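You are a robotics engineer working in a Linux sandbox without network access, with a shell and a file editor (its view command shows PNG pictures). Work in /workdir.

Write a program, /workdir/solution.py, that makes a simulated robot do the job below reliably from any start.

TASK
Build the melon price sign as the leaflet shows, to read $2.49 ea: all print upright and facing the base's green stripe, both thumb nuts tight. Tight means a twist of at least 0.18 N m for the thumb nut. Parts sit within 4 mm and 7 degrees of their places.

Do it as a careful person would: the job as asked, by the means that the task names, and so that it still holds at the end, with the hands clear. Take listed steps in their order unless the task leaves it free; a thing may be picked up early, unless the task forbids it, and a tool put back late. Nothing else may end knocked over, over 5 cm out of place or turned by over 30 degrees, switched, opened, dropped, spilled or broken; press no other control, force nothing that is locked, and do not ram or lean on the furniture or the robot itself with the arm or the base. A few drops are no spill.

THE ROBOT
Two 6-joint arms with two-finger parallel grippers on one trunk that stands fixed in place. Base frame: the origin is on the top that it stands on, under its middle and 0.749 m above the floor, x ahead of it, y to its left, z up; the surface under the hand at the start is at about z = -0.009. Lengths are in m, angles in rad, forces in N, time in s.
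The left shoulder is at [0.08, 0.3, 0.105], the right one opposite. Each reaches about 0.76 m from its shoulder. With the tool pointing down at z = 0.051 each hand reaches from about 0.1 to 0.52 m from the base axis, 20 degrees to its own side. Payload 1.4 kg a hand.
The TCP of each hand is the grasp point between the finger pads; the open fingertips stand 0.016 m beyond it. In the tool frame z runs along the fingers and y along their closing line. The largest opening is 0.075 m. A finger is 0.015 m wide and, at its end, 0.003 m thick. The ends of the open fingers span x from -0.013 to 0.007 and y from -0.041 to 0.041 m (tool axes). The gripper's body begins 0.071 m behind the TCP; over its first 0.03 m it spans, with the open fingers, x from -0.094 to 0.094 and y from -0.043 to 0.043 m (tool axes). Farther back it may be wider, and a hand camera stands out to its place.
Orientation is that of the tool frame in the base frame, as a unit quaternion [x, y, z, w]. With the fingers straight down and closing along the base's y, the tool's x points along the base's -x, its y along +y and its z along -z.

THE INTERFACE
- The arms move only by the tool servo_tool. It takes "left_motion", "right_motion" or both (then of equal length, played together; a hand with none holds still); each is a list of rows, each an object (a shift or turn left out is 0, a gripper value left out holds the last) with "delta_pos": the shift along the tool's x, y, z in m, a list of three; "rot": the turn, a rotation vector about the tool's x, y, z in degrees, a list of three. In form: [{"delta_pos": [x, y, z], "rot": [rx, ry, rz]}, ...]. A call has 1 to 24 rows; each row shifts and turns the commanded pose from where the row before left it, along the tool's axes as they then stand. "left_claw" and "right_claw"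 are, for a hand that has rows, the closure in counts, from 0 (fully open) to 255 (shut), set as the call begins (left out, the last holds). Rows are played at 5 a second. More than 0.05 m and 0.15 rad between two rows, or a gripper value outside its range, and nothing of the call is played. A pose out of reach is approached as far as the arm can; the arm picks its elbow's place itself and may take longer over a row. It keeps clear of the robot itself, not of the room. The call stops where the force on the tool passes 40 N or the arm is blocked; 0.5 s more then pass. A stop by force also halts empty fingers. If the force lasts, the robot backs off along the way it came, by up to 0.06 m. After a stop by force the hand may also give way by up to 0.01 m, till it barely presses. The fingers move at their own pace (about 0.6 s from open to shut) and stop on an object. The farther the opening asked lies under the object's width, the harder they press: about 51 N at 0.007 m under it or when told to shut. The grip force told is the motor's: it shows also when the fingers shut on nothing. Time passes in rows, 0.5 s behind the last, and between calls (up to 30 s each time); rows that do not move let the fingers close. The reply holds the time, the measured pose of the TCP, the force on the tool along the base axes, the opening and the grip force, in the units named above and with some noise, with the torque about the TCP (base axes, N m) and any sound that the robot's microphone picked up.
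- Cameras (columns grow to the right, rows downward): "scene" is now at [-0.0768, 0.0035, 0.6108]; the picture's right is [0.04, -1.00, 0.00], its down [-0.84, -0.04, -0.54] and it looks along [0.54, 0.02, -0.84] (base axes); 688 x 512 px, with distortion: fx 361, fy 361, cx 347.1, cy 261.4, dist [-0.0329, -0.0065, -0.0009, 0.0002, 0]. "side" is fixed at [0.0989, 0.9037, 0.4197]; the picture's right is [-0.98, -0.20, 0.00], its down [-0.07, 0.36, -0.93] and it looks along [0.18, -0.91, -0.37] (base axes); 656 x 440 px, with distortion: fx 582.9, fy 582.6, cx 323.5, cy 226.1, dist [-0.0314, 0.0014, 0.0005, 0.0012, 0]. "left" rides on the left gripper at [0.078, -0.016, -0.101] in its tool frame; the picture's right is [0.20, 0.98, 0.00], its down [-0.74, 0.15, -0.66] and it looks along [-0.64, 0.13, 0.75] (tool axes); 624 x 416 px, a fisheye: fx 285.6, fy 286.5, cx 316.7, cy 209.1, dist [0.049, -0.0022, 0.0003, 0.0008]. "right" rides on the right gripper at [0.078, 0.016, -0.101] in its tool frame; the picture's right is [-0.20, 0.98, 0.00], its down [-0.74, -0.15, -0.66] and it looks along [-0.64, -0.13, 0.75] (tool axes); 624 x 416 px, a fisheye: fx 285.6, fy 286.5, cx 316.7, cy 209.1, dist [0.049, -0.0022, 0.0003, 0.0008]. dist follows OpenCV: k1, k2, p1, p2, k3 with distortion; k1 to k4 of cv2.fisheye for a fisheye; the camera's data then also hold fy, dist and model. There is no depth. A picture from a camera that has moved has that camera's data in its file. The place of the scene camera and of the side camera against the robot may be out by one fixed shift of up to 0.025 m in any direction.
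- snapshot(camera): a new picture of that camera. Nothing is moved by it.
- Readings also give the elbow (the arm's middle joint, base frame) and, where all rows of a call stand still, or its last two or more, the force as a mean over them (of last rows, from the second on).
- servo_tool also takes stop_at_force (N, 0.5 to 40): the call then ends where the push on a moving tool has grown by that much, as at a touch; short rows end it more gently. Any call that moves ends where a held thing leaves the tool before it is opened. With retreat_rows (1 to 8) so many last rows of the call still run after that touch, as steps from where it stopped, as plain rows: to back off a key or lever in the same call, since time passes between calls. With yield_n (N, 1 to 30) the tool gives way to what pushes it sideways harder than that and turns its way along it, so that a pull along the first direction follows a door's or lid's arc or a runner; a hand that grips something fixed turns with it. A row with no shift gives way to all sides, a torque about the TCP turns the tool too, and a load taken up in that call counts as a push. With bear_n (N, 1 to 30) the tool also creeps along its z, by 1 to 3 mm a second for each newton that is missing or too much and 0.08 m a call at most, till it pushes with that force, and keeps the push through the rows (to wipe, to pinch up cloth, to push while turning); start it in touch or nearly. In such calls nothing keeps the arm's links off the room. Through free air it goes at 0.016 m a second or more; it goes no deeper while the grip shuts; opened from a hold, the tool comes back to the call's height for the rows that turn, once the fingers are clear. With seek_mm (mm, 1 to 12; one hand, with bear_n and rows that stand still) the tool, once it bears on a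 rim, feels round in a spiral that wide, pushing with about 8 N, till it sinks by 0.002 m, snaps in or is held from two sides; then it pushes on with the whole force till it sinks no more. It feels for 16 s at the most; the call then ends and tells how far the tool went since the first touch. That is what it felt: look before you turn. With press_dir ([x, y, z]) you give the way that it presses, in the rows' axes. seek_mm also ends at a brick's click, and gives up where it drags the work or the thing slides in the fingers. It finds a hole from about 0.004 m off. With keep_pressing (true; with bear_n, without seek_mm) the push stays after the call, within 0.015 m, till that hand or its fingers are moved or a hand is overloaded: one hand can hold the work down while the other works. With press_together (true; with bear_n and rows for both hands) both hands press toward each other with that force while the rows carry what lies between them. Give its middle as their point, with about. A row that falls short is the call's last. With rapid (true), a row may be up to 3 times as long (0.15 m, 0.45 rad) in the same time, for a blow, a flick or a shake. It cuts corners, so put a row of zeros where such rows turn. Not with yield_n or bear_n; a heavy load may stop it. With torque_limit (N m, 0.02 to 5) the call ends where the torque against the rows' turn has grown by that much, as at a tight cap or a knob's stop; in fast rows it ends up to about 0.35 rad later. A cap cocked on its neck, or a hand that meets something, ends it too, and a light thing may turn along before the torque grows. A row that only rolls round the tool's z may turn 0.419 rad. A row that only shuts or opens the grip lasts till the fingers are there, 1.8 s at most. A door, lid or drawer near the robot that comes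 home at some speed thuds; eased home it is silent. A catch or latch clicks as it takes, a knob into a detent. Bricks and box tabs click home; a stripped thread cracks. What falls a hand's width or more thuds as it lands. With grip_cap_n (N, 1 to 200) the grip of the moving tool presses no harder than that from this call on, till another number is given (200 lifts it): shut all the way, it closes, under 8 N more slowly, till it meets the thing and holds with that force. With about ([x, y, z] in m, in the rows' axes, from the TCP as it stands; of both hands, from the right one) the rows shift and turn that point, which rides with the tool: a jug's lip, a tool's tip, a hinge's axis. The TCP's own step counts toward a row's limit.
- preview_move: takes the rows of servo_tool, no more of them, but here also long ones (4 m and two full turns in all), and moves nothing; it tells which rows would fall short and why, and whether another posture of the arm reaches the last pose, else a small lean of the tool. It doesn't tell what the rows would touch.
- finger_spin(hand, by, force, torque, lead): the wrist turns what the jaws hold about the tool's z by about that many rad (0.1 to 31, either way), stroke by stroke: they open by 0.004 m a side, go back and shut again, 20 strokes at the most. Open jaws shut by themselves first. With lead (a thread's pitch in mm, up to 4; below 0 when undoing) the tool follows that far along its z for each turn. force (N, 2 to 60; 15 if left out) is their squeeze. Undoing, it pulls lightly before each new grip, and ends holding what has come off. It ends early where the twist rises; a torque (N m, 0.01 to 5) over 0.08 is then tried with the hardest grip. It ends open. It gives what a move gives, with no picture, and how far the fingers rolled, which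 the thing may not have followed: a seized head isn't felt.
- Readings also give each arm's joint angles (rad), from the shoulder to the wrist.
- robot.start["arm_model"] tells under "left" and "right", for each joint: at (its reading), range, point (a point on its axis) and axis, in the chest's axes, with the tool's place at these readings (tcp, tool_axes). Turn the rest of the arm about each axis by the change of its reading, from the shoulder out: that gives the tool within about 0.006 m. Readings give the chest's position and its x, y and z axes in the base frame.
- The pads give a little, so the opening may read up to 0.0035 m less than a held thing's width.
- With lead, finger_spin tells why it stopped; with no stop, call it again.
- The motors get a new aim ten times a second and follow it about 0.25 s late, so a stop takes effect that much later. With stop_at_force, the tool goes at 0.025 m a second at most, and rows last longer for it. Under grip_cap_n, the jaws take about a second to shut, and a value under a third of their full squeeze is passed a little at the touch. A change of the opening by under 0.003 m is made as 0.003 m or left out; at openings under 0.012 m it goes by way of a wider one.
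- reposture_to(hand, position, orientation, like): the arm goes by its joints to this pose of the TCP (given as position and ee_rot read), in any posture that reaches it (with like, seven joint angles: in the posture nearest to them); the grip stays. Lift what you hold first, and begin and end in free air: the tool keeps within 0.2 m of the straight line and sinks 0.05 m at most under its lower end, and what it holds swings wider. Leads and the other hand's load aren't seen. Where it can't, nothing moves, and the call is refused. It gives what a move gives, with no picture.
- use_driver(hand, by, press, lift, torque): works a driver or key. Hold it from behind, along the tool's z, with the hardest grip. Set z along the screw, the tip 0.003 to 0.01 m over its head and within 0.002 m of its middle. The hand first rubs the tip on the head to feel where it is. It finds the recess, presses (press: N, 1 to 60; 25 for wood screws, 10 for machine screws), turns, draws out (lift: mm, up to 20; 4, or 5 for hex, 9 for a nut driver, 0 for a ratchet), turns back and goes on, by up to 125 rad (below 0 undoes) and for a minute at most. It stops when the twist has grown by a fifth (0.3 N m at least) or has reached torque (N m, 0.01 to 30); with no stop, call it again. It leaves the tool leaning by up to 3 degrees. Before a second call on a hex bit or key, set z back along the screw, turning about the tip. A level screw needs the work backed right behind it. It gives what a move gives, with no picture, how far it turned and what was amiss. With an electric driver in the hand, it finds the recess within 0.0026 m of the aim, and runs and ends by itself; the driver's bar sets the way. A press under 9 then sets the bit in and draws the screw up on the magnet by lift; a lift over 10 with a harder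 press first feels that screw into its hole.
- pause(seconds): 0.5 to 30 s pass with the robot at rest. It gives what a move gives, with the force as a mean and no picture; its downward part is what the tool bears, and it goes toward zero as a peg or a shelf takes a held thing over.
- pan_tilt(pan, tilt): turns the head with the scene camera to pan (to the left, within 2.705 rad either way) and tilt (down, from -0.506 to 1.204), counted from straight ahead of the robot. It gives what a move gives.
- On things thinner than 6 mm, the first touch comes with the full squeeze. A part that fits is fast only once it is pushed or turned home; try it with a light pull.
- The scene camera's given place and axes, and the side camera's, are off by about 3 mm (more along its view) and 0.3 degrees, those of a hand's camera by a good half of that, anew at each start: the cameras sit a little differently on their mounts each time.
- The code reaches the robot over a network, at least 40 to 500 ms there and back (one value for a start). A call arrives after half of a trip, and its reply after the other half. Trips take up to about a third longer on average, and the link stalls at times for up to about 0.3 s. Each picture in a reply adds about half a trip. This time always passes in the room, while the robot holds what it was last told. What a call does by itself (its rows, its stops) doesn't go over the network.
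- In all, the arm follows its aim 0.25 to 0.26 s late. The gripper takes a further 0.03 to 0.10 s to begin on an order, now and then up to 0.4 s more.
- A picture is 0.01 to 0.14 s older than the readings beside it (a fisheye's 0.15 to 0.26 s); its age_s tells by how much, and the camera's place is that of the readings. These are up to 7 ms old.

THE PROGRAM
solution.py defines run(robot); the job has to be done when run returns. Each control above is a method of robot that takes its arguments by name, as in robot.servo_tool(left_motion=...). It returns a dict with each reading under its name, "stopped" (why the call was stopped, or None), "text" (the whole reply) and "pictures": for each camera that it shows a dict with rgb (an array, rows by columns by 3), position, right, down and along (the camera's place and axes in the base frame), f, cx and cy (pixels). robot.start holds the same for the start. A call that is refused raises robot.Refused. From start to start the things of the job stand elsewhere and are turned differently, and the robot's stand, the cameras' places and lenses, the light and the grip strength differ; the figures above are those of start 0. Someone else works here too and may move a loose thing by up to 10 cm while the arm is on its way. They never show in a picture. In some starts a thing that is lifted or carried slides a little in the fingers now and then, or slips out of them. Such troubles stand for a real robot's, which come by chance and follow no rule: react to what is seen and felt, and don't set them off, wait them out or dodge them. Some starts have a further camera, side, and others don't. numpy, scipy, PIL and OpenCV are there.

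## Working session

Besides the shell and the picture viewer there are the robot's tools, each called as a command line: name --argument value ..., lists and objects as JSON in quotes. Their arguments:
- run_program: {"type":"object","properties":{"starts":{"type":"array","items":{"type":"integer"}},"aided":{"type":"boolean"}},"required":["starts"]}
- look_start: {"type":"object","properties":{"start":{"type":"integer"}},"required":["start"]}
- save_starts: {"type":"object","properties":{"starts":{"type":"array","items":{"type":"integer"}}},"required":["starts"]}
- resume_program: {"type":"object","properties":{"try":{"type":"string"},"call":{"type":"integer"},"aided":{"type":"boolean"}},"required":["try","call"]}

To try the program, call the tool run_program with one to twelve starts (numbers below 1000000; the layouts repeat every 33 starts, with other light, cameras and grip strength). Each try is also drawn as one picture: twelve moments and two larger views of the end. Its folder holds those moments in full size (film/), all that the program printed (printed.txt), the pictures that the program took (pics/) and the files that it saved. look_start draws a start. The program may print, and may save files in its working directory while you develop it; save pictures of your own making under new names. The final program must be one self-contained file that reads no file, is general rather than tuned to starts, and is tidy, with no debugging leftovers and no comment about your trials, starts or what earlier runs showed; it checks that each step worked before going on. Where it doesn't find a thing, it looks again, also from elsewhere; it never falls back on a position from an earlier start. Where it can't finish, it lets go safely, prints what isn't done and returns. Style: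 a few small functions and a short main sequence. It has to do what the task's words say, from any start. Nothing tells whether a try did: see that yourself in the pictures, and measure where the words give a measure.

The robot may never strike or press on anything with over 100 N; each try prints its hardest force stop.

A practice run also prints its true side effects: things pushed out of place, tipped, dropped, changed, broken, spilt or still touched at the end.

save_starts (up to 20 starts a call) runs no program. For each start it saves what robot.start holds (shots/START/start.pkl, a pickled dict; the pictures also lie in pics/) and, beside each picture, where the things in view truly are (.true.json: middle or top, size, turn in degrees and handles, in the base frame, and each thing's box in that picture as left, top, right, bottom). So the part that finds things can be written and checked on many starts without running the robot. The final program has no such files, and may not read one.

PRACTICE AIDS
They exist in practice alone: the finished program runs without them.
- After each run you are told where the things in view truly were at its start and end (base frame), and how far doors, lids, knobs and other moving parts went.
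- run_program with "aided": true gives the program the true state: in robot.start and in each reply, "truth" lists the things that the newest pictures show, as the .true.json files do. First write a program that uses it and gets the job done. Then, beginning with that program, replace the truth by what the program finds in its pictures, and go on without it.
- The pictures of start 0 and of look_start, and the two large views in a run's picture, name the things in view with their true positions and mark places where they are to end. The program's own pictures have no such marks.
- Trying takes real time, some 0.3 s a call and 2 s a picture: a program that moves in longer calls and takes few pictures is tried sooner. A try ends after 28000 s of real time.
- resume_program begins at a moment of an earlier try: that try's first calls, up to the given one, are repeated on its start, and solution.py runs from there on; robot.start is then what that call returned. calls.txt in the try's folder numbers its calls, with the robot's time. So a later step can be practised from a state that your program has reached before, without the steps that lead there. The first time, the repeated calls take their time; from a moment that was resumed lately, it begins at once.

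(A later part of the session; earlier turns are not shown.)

```bash
cd /workdir && cat src/g_find.py
```

```text
# ---------------------------------------------------------------- finding things by colour
# A tint is the middle and the spread of (red/green, blue/green, brightness), as logarithms against the table's wood.

WOOD = (0, 0, 0), (.07, .09, 1)
DARK = (-.13, .21, -.65), (.05, .07, .4)
GREY = (-.15, .2, -.12), (.06, .08, .3)
PALE = (-.1, .14, 0), (.05, .05, .5)
WHITE = (-.13, .19, .55), (.06, .07, .25)
PAPER = (-.12, .17, 0), (.07, .07, 3)
GOLD = (.1, -.8, -.3), (.14, .3, 1)
LIME = (-.33, -.75, -.6), (.12, .35, 1)
GREEN = (-.55, -.1, -1), (.17, .15, 1)
RED = (.85, .14, -.6), (.25, .2, 1)
TINTS = {BASE: [DARK], BAR: [DARK], TILE_HOLDER: [GREY, PALE], POST_HOLDER: [GREY, PALE],
         PANEL_HOLDER: [GREY, GREEN], TILE: [WHITE, PALE], POST: [WHITE, PALE], STRIP: [LIME], PANEL: [GREEN],
         NUT: [GOLD], STAR: [GOLD], MELON: [RED, GREEN], LEAFLET: [PAPER]}
PITCH = .0025
GRID = np.moveaxis(np.mgrid[-.15:.95:PITCH, -.95:.85:PITCH, :1], 0, -1)[:, :, 0]
AWAY = shift(z=-50)
FLAT = turn('x', -PI / 2)
RESTS = {STRIP: [np.eye(4), FLAT], POST: FLAT @ turn('z', np.arange(4) * PI / 2),
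         BAR: turn('x', np.arange(4) * PI / 2), NUT: turn('x', np.arange(3) * PI / 2)}


def log_colours(rgb):
    red, green, blue = np.moveaxis(np.log(rgb + 6.), -1, 0)
    return np.stack([red - green, blue - green, (red + green + blue) / 3], -1)


def likeness(colours, tints):
    return np.max([np.exp(-.5 * (((colours - middle) / spread) ** 2).sum(-1)) for middle, spread in tints], 0)


def limeness(colours):
    return np.minimum(colours @ [-1, -.4, 0], colours @ [.7, -2, 0])


def sample(image, pixels):
    return cv2.remap(image.astype(np.float32), pixels.astype(np.float32), None, cv2.INTER_LINEAR)


def measure_wood(arm, photos):
    """Notes the colour that the table has for this arm's camera."""
    colours = []
    for photo in photos:
        with photo:
            pixels, seen = photo.pixels(GRID[100:260:4, 180:540:4])
        colours += [sample(photo.rgb, pixels)[seen]] * (photo.arm is arm)
    arm.wood = np.median(log_colours(np.vstack(colours)), 0)


def chart(photos, tints, height, ignored=(), unknown=0.):
    """A map of the level at this height over the table: how much it has the tints; the ignored things count as unknown."""
    total, weights = .02 * unknown, .02
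    for photo in photos:
        with photo:
            points, camera = apply(photo.cell.table.pose() @ shift(z=height), GRID), photo.arm.camera.pose()
            (pixels, seen), free = photo.pixels(points), np.ones(photo.rgb.shape[:2], np.uint8)
            for thing in ignored:
                corners = photo.project(apply(inv(camera) @ thing.pose(), thing.shape.points))
                cv2.fillConvexPoly(free, cv2.convexHull(corners.round().astype(np.int32)), 0)
        rays = points - camera[:3, 3]
        weight = seen * sample(cv2.erode(free, None), pixels) * (rays[..., 2] / norm(rays, axis=-1)) ** 4
        total += weight * sample(likeness(log_colours(cv2.blur(photo.rgb, (3, 3))) - photo.arm.wood, tints), pixels)
        weights += weight
    return (total / weights).astype(np.float32)


def patches(level, width, depth):
    """The places where a patch of this size stands out most on a chart, as (score, pose)."""
    reach = int(np.hypot(width, depth) / 2 / PITCH) + 6
    cells = np.moveaxis(np.mgrid[-reach:reach + 1, -reach:reach + 1], 0, -1) * PITCH
    yaws, scores = np.arange(0, PI, .01 / max(width, depth, .06)), []
    for yaw in yaws:
        u, v = np.moveaxis(np.abs(cells @ turn('z', yaw)[:2, :2]) - [width / 2, depth / 2], -1, 0)
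        zones = (u < 0) & (v < 0), (np.abs(u - .007) < .006) & (v < 0), (np.abs(v - .007) < .006) & (u < 0)
        scores.append(cv2.filter2D(level, -1, sum(k * zone / zone.sum() for k, zone in zip((1, -.5, -.5), zones))))
    best, yaws = np.max(scores, 0), yaws[np.argmax(scores, 0)]
    peaks = (best == cv2.dilate(best, np.ones((15, 15)))) & (best > max(.1, .6 * best.max()))
    return sorted(zip(best[peaks], shift(*GRID[peaks].T) @ turn('z', yaws[peaks])), key=first, reverse=True)[:3]


def evidence(photos, things):
    """Fits the things to the pictures; returns the share of their edges and colours that is there, and how much was expected."""
    found, expected = np.zeros((len(things), 2)), np.full((len(things), 2), 3.)
    for photo in photos:
        with photo:
            photo.found, photo.expected = collections.Counter(), collections.Counter()
            photo.match(things)
            if things[0].shape is STRIP:
                photo.match_ends(things[0])
            for k, thing in enumerate(things):
                core = thing.shape.boxes[0]
                colours, seen = photo.colours(thing, core[:3] + np.linspace([-.9, -.8, .7], [.9, .8, .7], 12)[None] * core[3:])
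                found[k] += photo.found[thing], (likeness(colours, TINTS[thing.shape])[seen] > .1).sum()
                expected[k] += photo.expected[thing], seen.sum()
    return (found / expected)[:1 if things[0].shape is BASE else None].mean(0) @ [.8, .2], expected[:, 0].sum()


def choose(photos, thing, guesses, detail=0.):
    """Puts the thing at the guess (parent, pose, doubt) that the pictures bear out best, if any is good enough.

    With detail, a guess gains by explaining more edges than the others."""
    cell, belief = thing.cell, thing.belief
    before = thing.parent, thing.rest, belief.mean, belief.cov
    outcomes, room = [(0, before)], Room(cell.arms[0], cell.load_of(thing), [])
    for guess in guesses:
        thing.attach(*guess)
        share, count = evidence(sorted(photos, key=lambda photo: norm(photo.eye - thing.middle()))[:8], cell.load_of(thing))
        housed = guess[0] is not cell.table
        if share > .6 and (housed or room.gaps(thing.middle()[None], 0)[0] > 0):
            outcomes.append((share + .04 * housed + detail * np.log(count), (*guess[:2], belief.mean, belief.cov)))
        belief.mean, belief.cov = before[2:]
    note('choose', thing.name, len(guesses), 100 * np.sort([o[0] for o in outcomes])[::-1][:6])
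    thing.parent, thing.rest, belief.mean, belief.cov = max(outcomes, key=first)[1]


def first(items):
    return items[0]


def ground_at(thing, places):
    """Heights over the table of the low things at these places, other than this one."""
    cell, tops = thing.cell, []
    for T, half in cell.solids(cell.load_of(thing)):
        x, y, z = (inv(T) @ cell.table.pose() @ places)[..., :3, 3].T
        tops.append((half[2] - z) * ((abs(x) < half[0]) & (abs(y) < half[1]) & (half[2] - z < .06)))
    return np.max(tops, 0)


def leanings(thing, place, width, depth):
    """Poses in which a slab may lean on what is under it at this place, along or across."""
    steps, slopes, found = np.linspace(-.5, .5, 25), np.linspace(-.8, .8, 161), []
    for axis, size, spots in (('y', width, shift(steps * width)), ('x', depth, shift(0, -steps * depth))):
        lifts = (ground_at(thing, place @ spots) + np.outer(slopes, steps * size)).max(1)
        k = np.argmin(lifts)
        found += [shift(z=lifts[k]) @ place @ turn(axis, np.arctan(slopes[k]))] * bool(abs(slopes[k]) > .005)
    return found


def charted(photos, thing, height):
    """The chart of the thing's tints, without the known things that look like it."""
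    shape, others = thing.shape, [other for other in thing.cell.things.values() if other.root() is not thing]
    alike = [other for other in others if other.shape in TINTS and not other.lost()
             and (LEAFLET in (shape, other.shape) or TINTS[other.shape][0] == TINTS[shape][0])]
    return thing.cell.top * chart(photos, [WHITE] if shape in (TILE, POST) else TINTS[shape], height, alike, .35 * thing.fallen)


def standing_places(photos, thing):
    """Guesses at where the thing stands on the table."""
    shape = thing.shape
    width, depth, height = (.42, .04, 0) if shape is LEAFLET else 2 * shape.boxes[0, 3:]
    flips = turn('z', [0] if shape in (BAR, STRIP, NUT) else [0, PI]) @ shift(0, -depth / 2 * (shape is LEAFLET))
    places = [T @ flip for _, T in patches(charted(photos, thing, .7 * height), width, depth)
              for flip in flips if ground_at(thing, T) < .012]
    return [(thing.cell.table, T, thing.drift(5, 2, T)) for T in places if shape is not BASE or T[:, 0] @ thing.local()[:, 0] > 0]


def fallen_places(photos, thing):
    """Guesses at where the part lies, on whichever side, on the table or on something else."""
    levels, guesses = [charted(photos, thing, height) for height in (.005, .016, .028)], []
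    boxes, table = thing.shape.boxes, thing.cell.table
    for rest in RESTS.get(thing.shape, [FLAT]):
        corners = apply(rest, np.r_[boxes[:, :3] - boxes[:, 3:], boxes[:, :3] + boxes[:, 3:]])
        width, depth, _ = np.ptp(corners, axis=0)
        poses = shift(*-corners.min(0) - [width / 2, depth / 2, 0]) @ rest
        poses = turn('z', [0, PI] if thing.shape in (POST, NUT, MELON, STAR) else [0]) @ poses
        for _, T in sorted((patch for level in levels for patch in patches(level, width, depth)), key=first)[-5:]:
            for askew, ground in enumerate([shift(z=ground_at(thing, T)) @ T] + leanings(thing, T, width, depth)):
                guesses += [(table, pose, thing.drift(5, 2, pose, askew)) for pose in ground @ poses]
    return guesses


def find_table(photos):
    """Marks the table on the chart; returns the corners of its outline and its four directions."""
    wood = cv2.erode(np.uint8(chart(photos, [WOOD], 0) > .4), None)
    outline = cv2.convexHull(max(cv2.findContours(wood, cv2.RETR_EXTERNAL, cv2.CHAIN_APPROX_SIMPLE)[0], key=cv2.contourArea))
    photos[0].cell.top = cv2.fillConvexPoly(np.zeros_like(wood), outline, 1)
    return GRID[outline[:, 0, 1], outline[:, 0, 0]], turn('z', np.radians(np.arange(0, 360, 90) - cv2.minAreaRect(outline)[2]))


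def raise_walls(cell, corners, sides):
    """The table stands in a corner of the room, with walls behind the leaflet and to its right."""
    back = np.argmax(sides[:, :, 1] @ cell.things['leaflet'].pose()[:, 1])
    for name, side, gap in (('back wall', sides[back], .02), ('side wall', sides[back - 1], .05)):
        Thing(cell, name, WALL, cell.table, side @ shift(0, (corners @ side[:3, 1]).max() + gap), doubt(0, 0))


# ---------------------------------------------------------------- telling front from back

# Each front has an ink, which is a change of colour, and boxes (left, right, low, high): a field, then the print on it.
BLACK_INK, RED_INK, ORANGE_INK, GREEN_INK = (0, 0, -1), (.25, 0, 0), (1.3, 0, 0), (-.7, -.7, 0)
PRINTS = {BASE: (GREEN_INK, (-120, 120, 2, 22), (-100, 100, 7, 17)),
          TILE: (BLACK_INK, (-16, 16, 3, 65), (-11, 11, 18, 62)),
          'tile $': (BLACK_INK, (-16, 16, 3, 65), (-5, 8, 33, 60)),
          'tile ea': (BLACK_INK, (-16, 16, 3, 65), (-13, 13, 21, 42)),
          STRIP: (BLACK_INK, (-102, 102, 7, 13), (-88, -36, 0, 18), (-18, 88, 0, 18)),
          PANEL: (RED_INK, (-102, 102, 12, 35), (-90, -62, 20, 35)),
          MELON: (RED_INK, (-9, 9, 3, 40), (-9, 9, 19, 40)),
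          STAR: (ORANGE_INK, (-17, 17, 21, 56), (-15, 15, 26, 34), (-15, 15, 41, 49))}


def print_of(thing):
    """The ink, a grid (x, z) over the field of the front, and where on it the print is, upright and upside down."""
    ink, (left, right, low, high), *boxes = PRINTS.get(thing.name, PRINTS[thing.shape])
    z, x = np.mgrid[low:high + 1, left:right + 1]
    mask = np.any([(a <= x) & (x <= b) & (c <= z) & (z <= d) for a, b, c, d in boxes], 0)
    return ink, x * MM, z * MM, (mask, mask[::-1, ::-1])


def face_of(thing, side):
    """A grid of points on the front (-1) or the back (1)."""
    _, x, z, _ = print_of(thing)
    return np.stack([-side * x, 0 * x + side * thing.shape.size[1] / 2, z], -1)


def amounts_of_print(thing, colours, seen):
    """How much more of the ink a face has where the print would be, upright and upside down."""
    ink, x, z, masks = print_of(thing)
    terms = [np.stack([mask, x, z, x * x, np.ones_like(x)], -1)[seen] for mask in masks]
    return [np.linalg.lstsq(A, colours[seen] @ ink, rcond=None)[0][0] for A in terms]


def face_views(arm, thing):
    """Readings from which the arm's camera sees an unread face, as (worth, arm, readings, side)."""
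    here, choices = arm.q, viewpoints(arm, thing.middle(), None if arm.other().held() else [])
    eyes = (inv(thing.pose()) @ arm.frames(choices)[-1] @ arm.camera.local())[:, :3, 3]
    detail, views = np.abs(eyes[:, 1]) / norm(eyes, axis=1) ** 2 * np.isin(np.sign(eyes[:, 1]), thing.unread), []
    for k in np.argsort(-detail)[:30]:
        arm.q, side = choices[k], np.sign(eyes[k, 1])
        seen = View(arm).in_sight(thing, face_of(thing, side)[::3, ::3])[1]
        views.append((detail[k] * seen.mean() ** 3, arm, choices[k], side))
    arm.q = here
    return views


def read_face(cell, thing):
    """Looks at an unread face from close by; returns which face, and how much print there is in its two zones."""
    views = [view for arm in cell.arms if not arm.held() for view in face_views(arm, thing) if view[0] > .3]
    for worth, arm, q, side in sorted(views, key=first, reverse=True)[:6]:
        open_to(arm, .075)
        if arm.other().held() is not thing:
            make_way(arm.other(), [q])
        if reach(arm, q):
            photo = look(arm, thing)
            note('FACE', thing.name, side, worth, photo.share(thing))
            if photo.lacks(thing):
                raise Astray(f'the {thing.name} is not where it was')
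            return side, amounts_of_print(thing, *photo.colours(thing, face_of(thing, side)))
    raise Setback(f'no view of the face of the {thing.name}')


def find_front(cell, thing):
    """Tells by the print which way round the thing is. Top and foot of a fallen plate are told by its front only."""
    side, (upright, upside_down) = read_face(cell, thing)
    note('ink', upright, upside_down)
    printed, reversible = max(upright, upside_down) > .08, thing.fallen and thing.shape in (TILE, STRIP, PANEL)
    if printed != (side < 0):
        thing.reverse('z')
    if printed and reversible and upside_down > upright:
        thing.reverse('y')
    thing.unread = (-1,) * (reversible and not printed)


# ---------------------------------------------------------------- surveying the table

SURVEY = [(.25, -1), (-.4, -1), (-1.05, -1), (-.5, 0), (.25, 0), (.9, 1), (.25, 1)]
KIT = [('base', BASE, []),
       ('tile holder', TILE_HOLDER, [(f'tile {sign}', TILE, (54 * (i % 4) - 81, 70 * (i // 4) - 35, 32 * (i // 4) + 6))
                                     for i, sign in enumerate('9 $ 7 2. 5 ea 4 3.'.split())]),
       ('post holder', POST_HOLDER, [('post 1', POST, (-102, 0, 5)), ('post 2', POST, (-42, 0, 5)),
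                                     ('star topper', STAR, (28, 0, 15)), ('melon topper', MELON, (110, 0, 15))]),
       ('panel holder', PANEL_HOLDER, [('name panel', PANEL, (0, 25, 4))]),
       ('leaflet', LEAFLET, []), ('origin strip', STRIP, []), ('cross bar', BAR, []), ('nut 1', NUT, []), ('nut 2', NUT, [])]


def calibrate_camera(arm):
    """Places the camera against its own open fingers."""
    photo, fingers = Photo(arm), Frame(arm.cell.belief, arm, np.eye(4), doubt(.2, .2))
    photo.covers, fingers.shape = [], OPEN_FINGERS
    photo.match([fingers], least=.6)


def survey(cell, aside=0.):
    """Takes pictures of the whole table from above with both hands."""
    photos = []
    park_both(cell)
    for arm in cell.arms:
        s = SIDE[arm.hand]
        if not arm.held():
            open_to(arm, .075)
        for pan, roll in SURVEY:
            if reach(arm, np.array([s * (pan + aside), -.3, 1.45, 1.48, -.15 * s * roll, 1.57 * s * roll])):
                photos.append(Photo(arm))
        make_way(arm, [arm.other().q])
    return photos


def list_kit(cell):
    for name, shape, parts in KIT:
        thing = Thing(cell, name, shape, cell.table, AWAY, doubt(0, 0))
        for part_name, part_shape, place in parts:
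            Thing(cell, part_name, part_shape, thing, shift(*np.multiply(place, MM)), doubt(.4, .4))
    cell.things['origin strip'].homes = [(cell.things['panel holder'], shift(0, -.025, .008), doubt([2, .4, .3], .4))]


def close_ups(cell, point):
    """Up to four pictures of a place from close by, from different sides."""
    photos = []
    for arm in [arm for arm in cell.arms if not arm.held()]:
        choices = viewpoints(arm, point, distances=(.16, .3))
        eyes = (arm.frames(choices)[-1] @ arm.camera.local())[:, :3, 3]
        for _ in range(2 * bool(len(choices))):
            apart = np.min([norm(eyes - photo.eye, axis=1) for photo in photos] + [0 * eyes[:, 0] + .15], 0)
            if reach(arm, choices[np.argmax(apart * (eyes - point)[:, 2] / norm(eyes - point, axis=1) ** 2)]):
                photos.append(look(arm))
        make_way(arm, [arm.other().q])
    return photos


def search(photos, thing):
    """Looks for the thing in the pictures; tells whether it is there, else it stays where it was thought to be."""
    cell, last = thing.cell, thing.local()
    stay = [(cell.table, last, thing.drift(5, 2))] * (not thing.lost())
    thing.attach(cell.table, AWAY @ last, doubt(0, 0))
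    choose(photos, thing, stay + thing.homes + (fallen_places if thing.fallen else standing_places)(photos, thing))
    if thing.lost():
        thing.attach(cell.table, last, thing.drift(5, 2, last))
        return False
    if thing.fallen and thing.parent is cell.table:
        spot, photos = thing.middle(), photos + close_ups(cell, thing.middle())
        slides = shift(np.arange(-.06, .061, .01) if thing.shape.size[0] > .1 else np.zeros(1))
        guesses = [(cell.table, T, thing.drift(3, 1, askew=True)) for T in thing.local() @ slides]
        guesses += thing.homes + fallen_places(photos, thing)
        choose(photos, thing, [g for g in guesses if norm((g[0].pose() @ g[1])[:3, 3] - spot) < .12], detail=.25)
    if thing.shape in PRINTS and (thing.fallen or thing.shape is STRIP):
        thing.unread = (-1, 1) * (thing.parent is cell.table or thing.shape is STRIP)
    thing.fallen &= thing.parent is cell.table
    return True


def take_stock(cell, needed, photos=()):
    """Makes sure of where everything is; needed things that aren't found are looked for again from other places."""
    missing = [thing for thing in cell.things.values() if thing.parent is cell.table and thing.shape in TINTS]
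    for aside in cell.random.permutation([.1, .3, -.2]):
        photos = photos or survey(cell, aside)
        missing = [thing for thing in sorted(missing, key=lambda thing: thing.fallen) if not search(photos, thing)]
        photos, names = (), [thing.name for thing in needed if thing.root() in missing]
        if not names:
            return
    raise Astray('not found: ' + ', '.join(names))


def explore(cell):
    for arm in cell.arms:
        calibrate_camera(arm)
    for arm in cell.arms:
        arm.drive([np.r_[arm.q[0], .1, 1.2, 1.45, 0, 0], PARK])
    photos = survey(cell)
    align_cameras(photos)
    for arm in cell.arms:
        measure_wood(arm, photos)
    outline = find_table(photos)
    list_kit(cell)
    take_stock(cell, list(cell.things.values()), photos)
    raise_walls(cell, *outline)
```

```bash
cd /workdir && cat runs/024_start118/log.txt | tail -12 | cut -c1-200; tail -8 runs/024_start118/calls.txt | cut -c1-400; cat dev/q1.py; cat dev/lib.py
```

```text
39 71.3 s pause
40 71.7 s snapshot
41 74.4 s servo_tool
42 75.8 s pause
43 76.5 s snapshot
44 81.1 s servo_tool
45 82.8 s servo_tool
46 85.2 s servo_tool
from lib import *
run=sys.argv[1];start,S=shots(run)
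for n in sys.argv[3:]:
    st=S[int(n)-1][1];cell=thaw(start,st);a=cell.arms[sys.argv[2]=='r']
    print(n,st['calls'],'q',a.q,'aim',joints_for(a.hand,a.aim),'slack %.2f wr %.3f'%(slack(a.q),wrist_radius(a.q)),'gap %.1f'%(Room(a).clearance(a.q[None],a.opening)[0]*1000),'miss',a.miss(a.q))
import os; os.environ['OMP_NUM_THREADS']='1'; os.environ['OPENBLAS_NUM_THREADS']='1'
import sys,glob,pickle,json,time; sys.path.insert(0,'/workdir/dev')
from mont import load,truth,mont,save,crop
for _f in sorted(glob.glob('/workdir/src/*.py')): exec(compile(open(_f).read(),_f,'exec'))
np.set_printoptions(precision=2,suppress=True,linewidth=170)
cv2.setNumThreads(1)
def note(*a): pass
class Fake:
    class Refused(Exception): pass
    def __init__(s,n): s.start=load(n) if isinstance(n,int) else n
def shots(run):
    d=glob.glob(f'/workdir/runs/{run}')[0];out=[]
    with open(d+'/shots.pkl','rb') as f:
        while f.peek(1): out.append(pickle.load(f))
    files=sorted((x for x in glob.glob(d+'/pics/*.png') if not os.path.basename(x).startswith('000')),key=lambda x:int(os.path.basename(x).split('_')[0]))[-len(out):]
    return pickle.load(open(d+'/start.pkl','rb')),[o+(f,) for o,f in zip(out,files)]
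def thaw(start,st):
    n0=len(Cell(Fake(start)).belief.mean)
    if (len(st['mean'])-n0)%6==0 and not st.get('v'):
        ins=[36,75];st=dict(st,mean=np.insert(st['mean'],np.repeat(ins,3),0),cov=np.insert(np.insert(st['cov'],np.repeat(ins,3),0,0),np.repeat(ins,3),0,1),things=[t[:4]+(t[4]+6,) for t in st['things']]);Arm.wood=np.array([.2,-.3,4.8])
    cell=Cell(Fake(start));by={a.hand:a for a in cell.arms};by['table']=cell.table
    for n,s,p,rest,at in st['things']: by[n]=Thing(cell,n,globals()[s],None,rest,doubt(0,0));by[n].at=at
    for n,s,p,rest,at in st['things']: by[n].parent=by[p]
    for a,d in zip(cell.arms,st['arms']): a.__dict__.update(d);a.camera.rest=d['mount']
    cell.belief.mean,cell.belief.cov=st['mean'].copy(),st['cov'].astype(float)
    return cell
def photo_of(cell,hand,file):
    arm=cell.arms[hand=='right'];cell.robot.pause=lambda **k:None;rd=cell.read;cell.read=lambda r:None
    cell.robot.snapshot=lambda camera:{'pictures':{camera:{'rgb':cv2.imread(file)[...,::-1].copy()}}}
    p=Photo(arm);cell.read=rd;return p
def overlay(p,k=2,mask=True):
    im=(255*(p.rgb/255.)**.7).astype(np.uint8)
    im=cv2.resize(im,None,fx=k,fy=k,interpolation=cv2.INTER_CUBIC)
    if mask: cv2.drawContours(im,[c*k for c in cv2.findContours(1-np.max([c[0] for c in p.covers],0),1,1)[0]],-1,(0,0,255))
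    if p.cell.things:
        for u in p.edges(list(p.cell.things.values()))[0]:
            x,y=((u+.5)*k-.5).round().astype(int);im[y:y+2,x:x+2]=(255,0,255)
    return im
def survey_of(run):
    """A fresh cell with the survey pictures of a run."""
    start,S=shots(run);cell=Cell(Fake(start));P=[]
    for k,(h,st,tr,f) in enumerate(S[:16]):
        for a,d in zip(cell.arms,st['arms']): a.__dict__.update(d)
        P.append(photo_of(cell,h,f))
        if k<2: rd=cell.read;cell.read=lambda r:None;calibrate_camera(P.pop().arm);cell.read=rd
    return cell,P,S
```

```bash
cd /workdir && ls runs/024_start118 runs/024_start118/pics; cat runs/024_start118/printed.txt | head -30 | cut -c1-300; cd dev; python q1.py 024_start118 r 9 10 11 12 13 14 ; python q1.py 024_start122 r 9 10 11 12 13 14; python q1.py 024_start119 r 9 10 11 12 13 14 15 16
```

```text
runs/024_start118:
calls.txt
film
film.png
log.txt
pics
printed.txt
shots.pkl
solution.py
start.pkl

runs/024_start118/pics:
000_left.json
000_left.png
000_right.json
000_right.png
000_scene.json
000_scene.png
000_side.json
000_side.png
002_left.json
002_left.png
004_right.json
004_right.png
011_left.json
011_left.png
015_left.json
015_left.png
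018_left.json
018_left.png
022_left.json
022_left.png
026_left.json
026_left.png
030_left.json
030_left.png
034_left.json
034_left.png
039_right.json
039_right.png
043_right.json
043_right.png
046_right.json
046_right.png
050_right.json
050_right.png
054_right.json
054_right.png
Not done (the right arm is held back): the whole sign
9 27 q [-0.01 -0.59  1.43  1.47  0.01  0.01] aim [ 0.   -0.6   1.45  1.48 -0.    0.  ] slack 0.06 wr 0.072 gap 45.6 miss [ 0.   -0.    0.    0.01 -0.   -0.  ]
10 31 q [-0.25 -0.29  1.44  1.49 -0.14  1.57] aim [-0.26 -0.29  1.45  1.49 -0.15  1.58] slack 0.04 wr 0.181 gap 44.6 miss [ 0.    0.    0.    0.01  0.   -0.  ]
11 34 q [ 0.41 -0.3   1.46  1.48 -0.14  1.57] aim [ 0.41 -0.31  1.46  1.47 -0.16  1.56] slack 0.06 wr 0.177 gap 45.3 miss [-0.    0.    0.    0.01  0.   -0.  ]
12 37 q [ 1.05 -0.3   1.45  1.48 -0.15  1.58] aim [ 1.05 -0.29  1.45  1.48 -0.15  1.58] slack 0.05 wr 0.179 gap 45.0 miss [-0.    0.    0.    0.01  0.   -0.  ]
13 40 q [ 0.51 -0.3   1.45  1.48 -0.01 -0.  ] aim [ 0.5  -0.31  1.44  1.48  0.   -0.01] slack 0.05 wr 0.176 gap 45.2 miss [ 0.    0.    0.    0.01 -0.    0.  ]
14 43 q [-0.26 -0.3   1.47  1.47 -0.    0.  ] aim [-0.25 -0.3   1.47  1.47  0.    0.  ] slack 0.06 wr 0.178 gap 45.6 miss [ 0.    0.    0.    0.01 -0.   -0.  ]
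9 27 q [ 0.03 -0.6   1.45  1.47 -0.02 -0.02] aim [ 0.   -0.6   1.45  1.48 -0.    0.  ] slack 0.07 wr 0.069 gap 45.8 miss [-0.   -0.    0.    0.01  0.    0.  ]
10 31 q [-0.25 -0.29  1.44  1.49 -0.15  1.56] aim [-0.25 -0.29  1.44  1.49 -0.16  1.57] slack 0.05 wr 0.179 gap 44.7 miss [ 0.    0.    0.    0.01  0.   -0.  ]
11 34 q [ 0.39 -0.31  1.47  1.47 -0.14  1.59] aim [ 0.4  -0.31  1.46  1.47 -0.14  1.58] slack 0.06 wr 0.176 gap 45.6 miss [-0.    0.    0.    0.01  0.   -0.  ]
12 37 q [ 1.05 -0.28  1.43  1.49 -0.15  1.57] aim [ 1.05 -0.28  1.43  1.49 -0.15  1.56] slack 0.04 wr 0.182 gap 44.5 miss [-0.    0.    0.    0.01  0.    0.  ]
13 40 q [ 0.5  -0.31  1.46  1.48 -0.   -0.  ] aim [ 0.5  -0.31  1.46  1.47  0.   -0.01] slack 0.06 wr 0.176 gap 45.6 miss [ 0.    0.    0.    0.01 -0.    0.  ]
14 43 q [-0.25 -0.3   1.47  1.47 -0.   -0.  ] aim [-0.25 -0.3   1.46  1.48  0.    0.  ] slack 0.06 wr 0.178 gap 45.7 miss [ 0.    0.    0.    0.01 -0.    0.  ]
9 27 q [ 0.03 -0.6   1.44  1.47 -0.02 -0.01] aim [ 0.   -0.6   1.45  1.48 -0.    0.  ] slack 0.07 wr 0.070 gap 45.7 miss [-0.   -0.    0.    0.01  0.    0.  ]
10 31 q [-0.25 -0.3   1.45  1.49 -0.15  1.56] aim [-0.25 -0.29  1.46  1.49 -0.16  1.57] slack 0.05 wr 0.178 gap 44.9 miss [ 0.    0.    0.    0.01  0.   -0.  ]
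11 34 q [ 0.4  -0.3   1.44  1.48 -0.15  1.58] aim [ 0.4  -0.31  1.44  1.48 -0.15  1.58] slack 0.06 wr 0.177 gap 45.2 miss [-0.    0.    0.    0.01  0.   -0.  ]
12 37 q [ 1.06 -0.32  1.46  1.48 -0.16  1.56] aim [ 1.06 -0.31  1.46  1.48 -0.16  1.56] slack 0.06 wr 0.173 gap 45.3 miss [-0.    0.    0.    0.01  0.    0.  ]
13 40 q [ 0.5  -0.29  1.45  1.48 -0.    0.  ] aim [ 0.5  -0.29  1.44  1.49  0.   -0.01] slack 0.05 wr 0.181 gap 45.2 miss [ 0.    0.    0.    0.01 -0.    0.  ]
14 43 q [-0.25 -0.31  1.45  1.48 -0.   -0.01] aim [-0.25 -0.31  1.46  1.48  0.   -0.  ] slack 0.05 wr 0.175 gap 45.3 miss [ 0.    0.    0.    0.01 -0.    0.  ]
15 46 q [-0.9  -0.29  1.45  1.48  0.15 -1.57] aim [-0.9  -0.29  1.44  1.48  0.15 -1.57] slack 0.06 wr 0.181 gap 45.3 miss [ 0.    0.    0.    0.01 -0.    0.  ]
16 49 q [-0.26 -0.3   1.45  1.49  0.16 -1.56] aim [-0.26 -0.3   1.45  1.49  0.16 -1.57] slack 0.05 wr 0.176 gap 44.8 miss [-0.    0.    0.    0.01 -0.   -0.  ]
```

View /workdir/runs/024_start118/film.png

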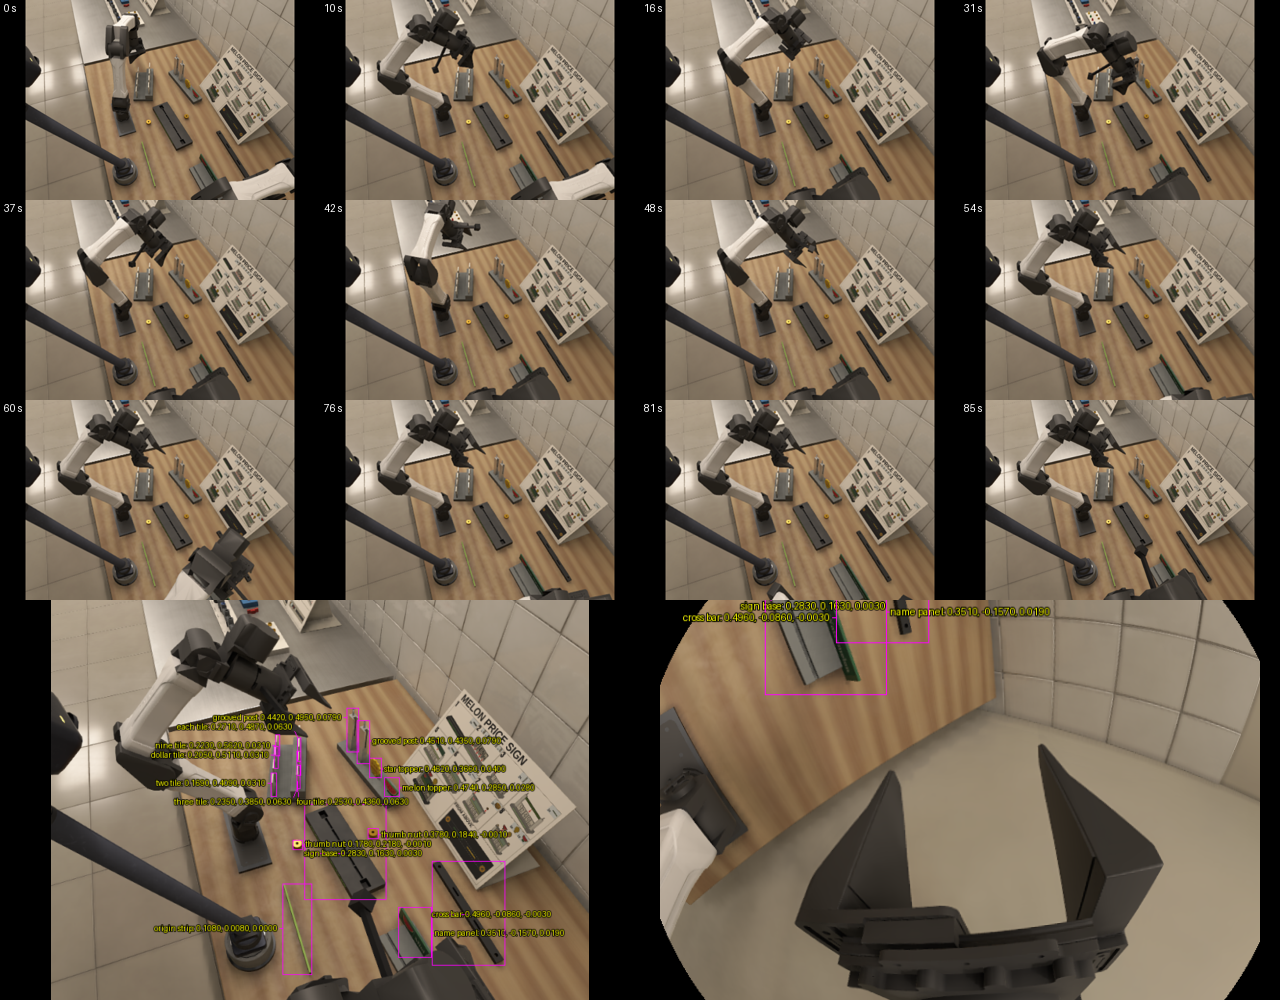

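```bash
cd /workdir && cat runs/024_start118/log.txt runs/024_start122/log.txt; tail -12 runs/024_start122/calls.txt;  sed -n 38,50p runs/024_start119/calls.txt
```

```text
35 55.1 s servo_tool
36 56.3 s pause
37 56.6 s snapshot
38 60.8 s servo_tool
39 62.0 s pause
40 62.3 s snapshot
41 64.6 s servo_tool
42 65.9 s pause
43 66.2 s snapshot
44 70.5 s servo_tool
45 71.9 s servo_tool
46 74.1 s servo_tool
38 56.6 s servo_tool
39 57.8 s pause
40 58.0 s snapshot
41 60.3 s servo_tool
42 61.5 s pause
43 61.8 s snapshot
44 66.1 s servo_tool
45 67.3 s pause
46 67.6 s snapshot
47 69.7 s servo_tool
48 70.9 s pause
49 71.2 s snapshot
50 72.8 s servo_tool
```

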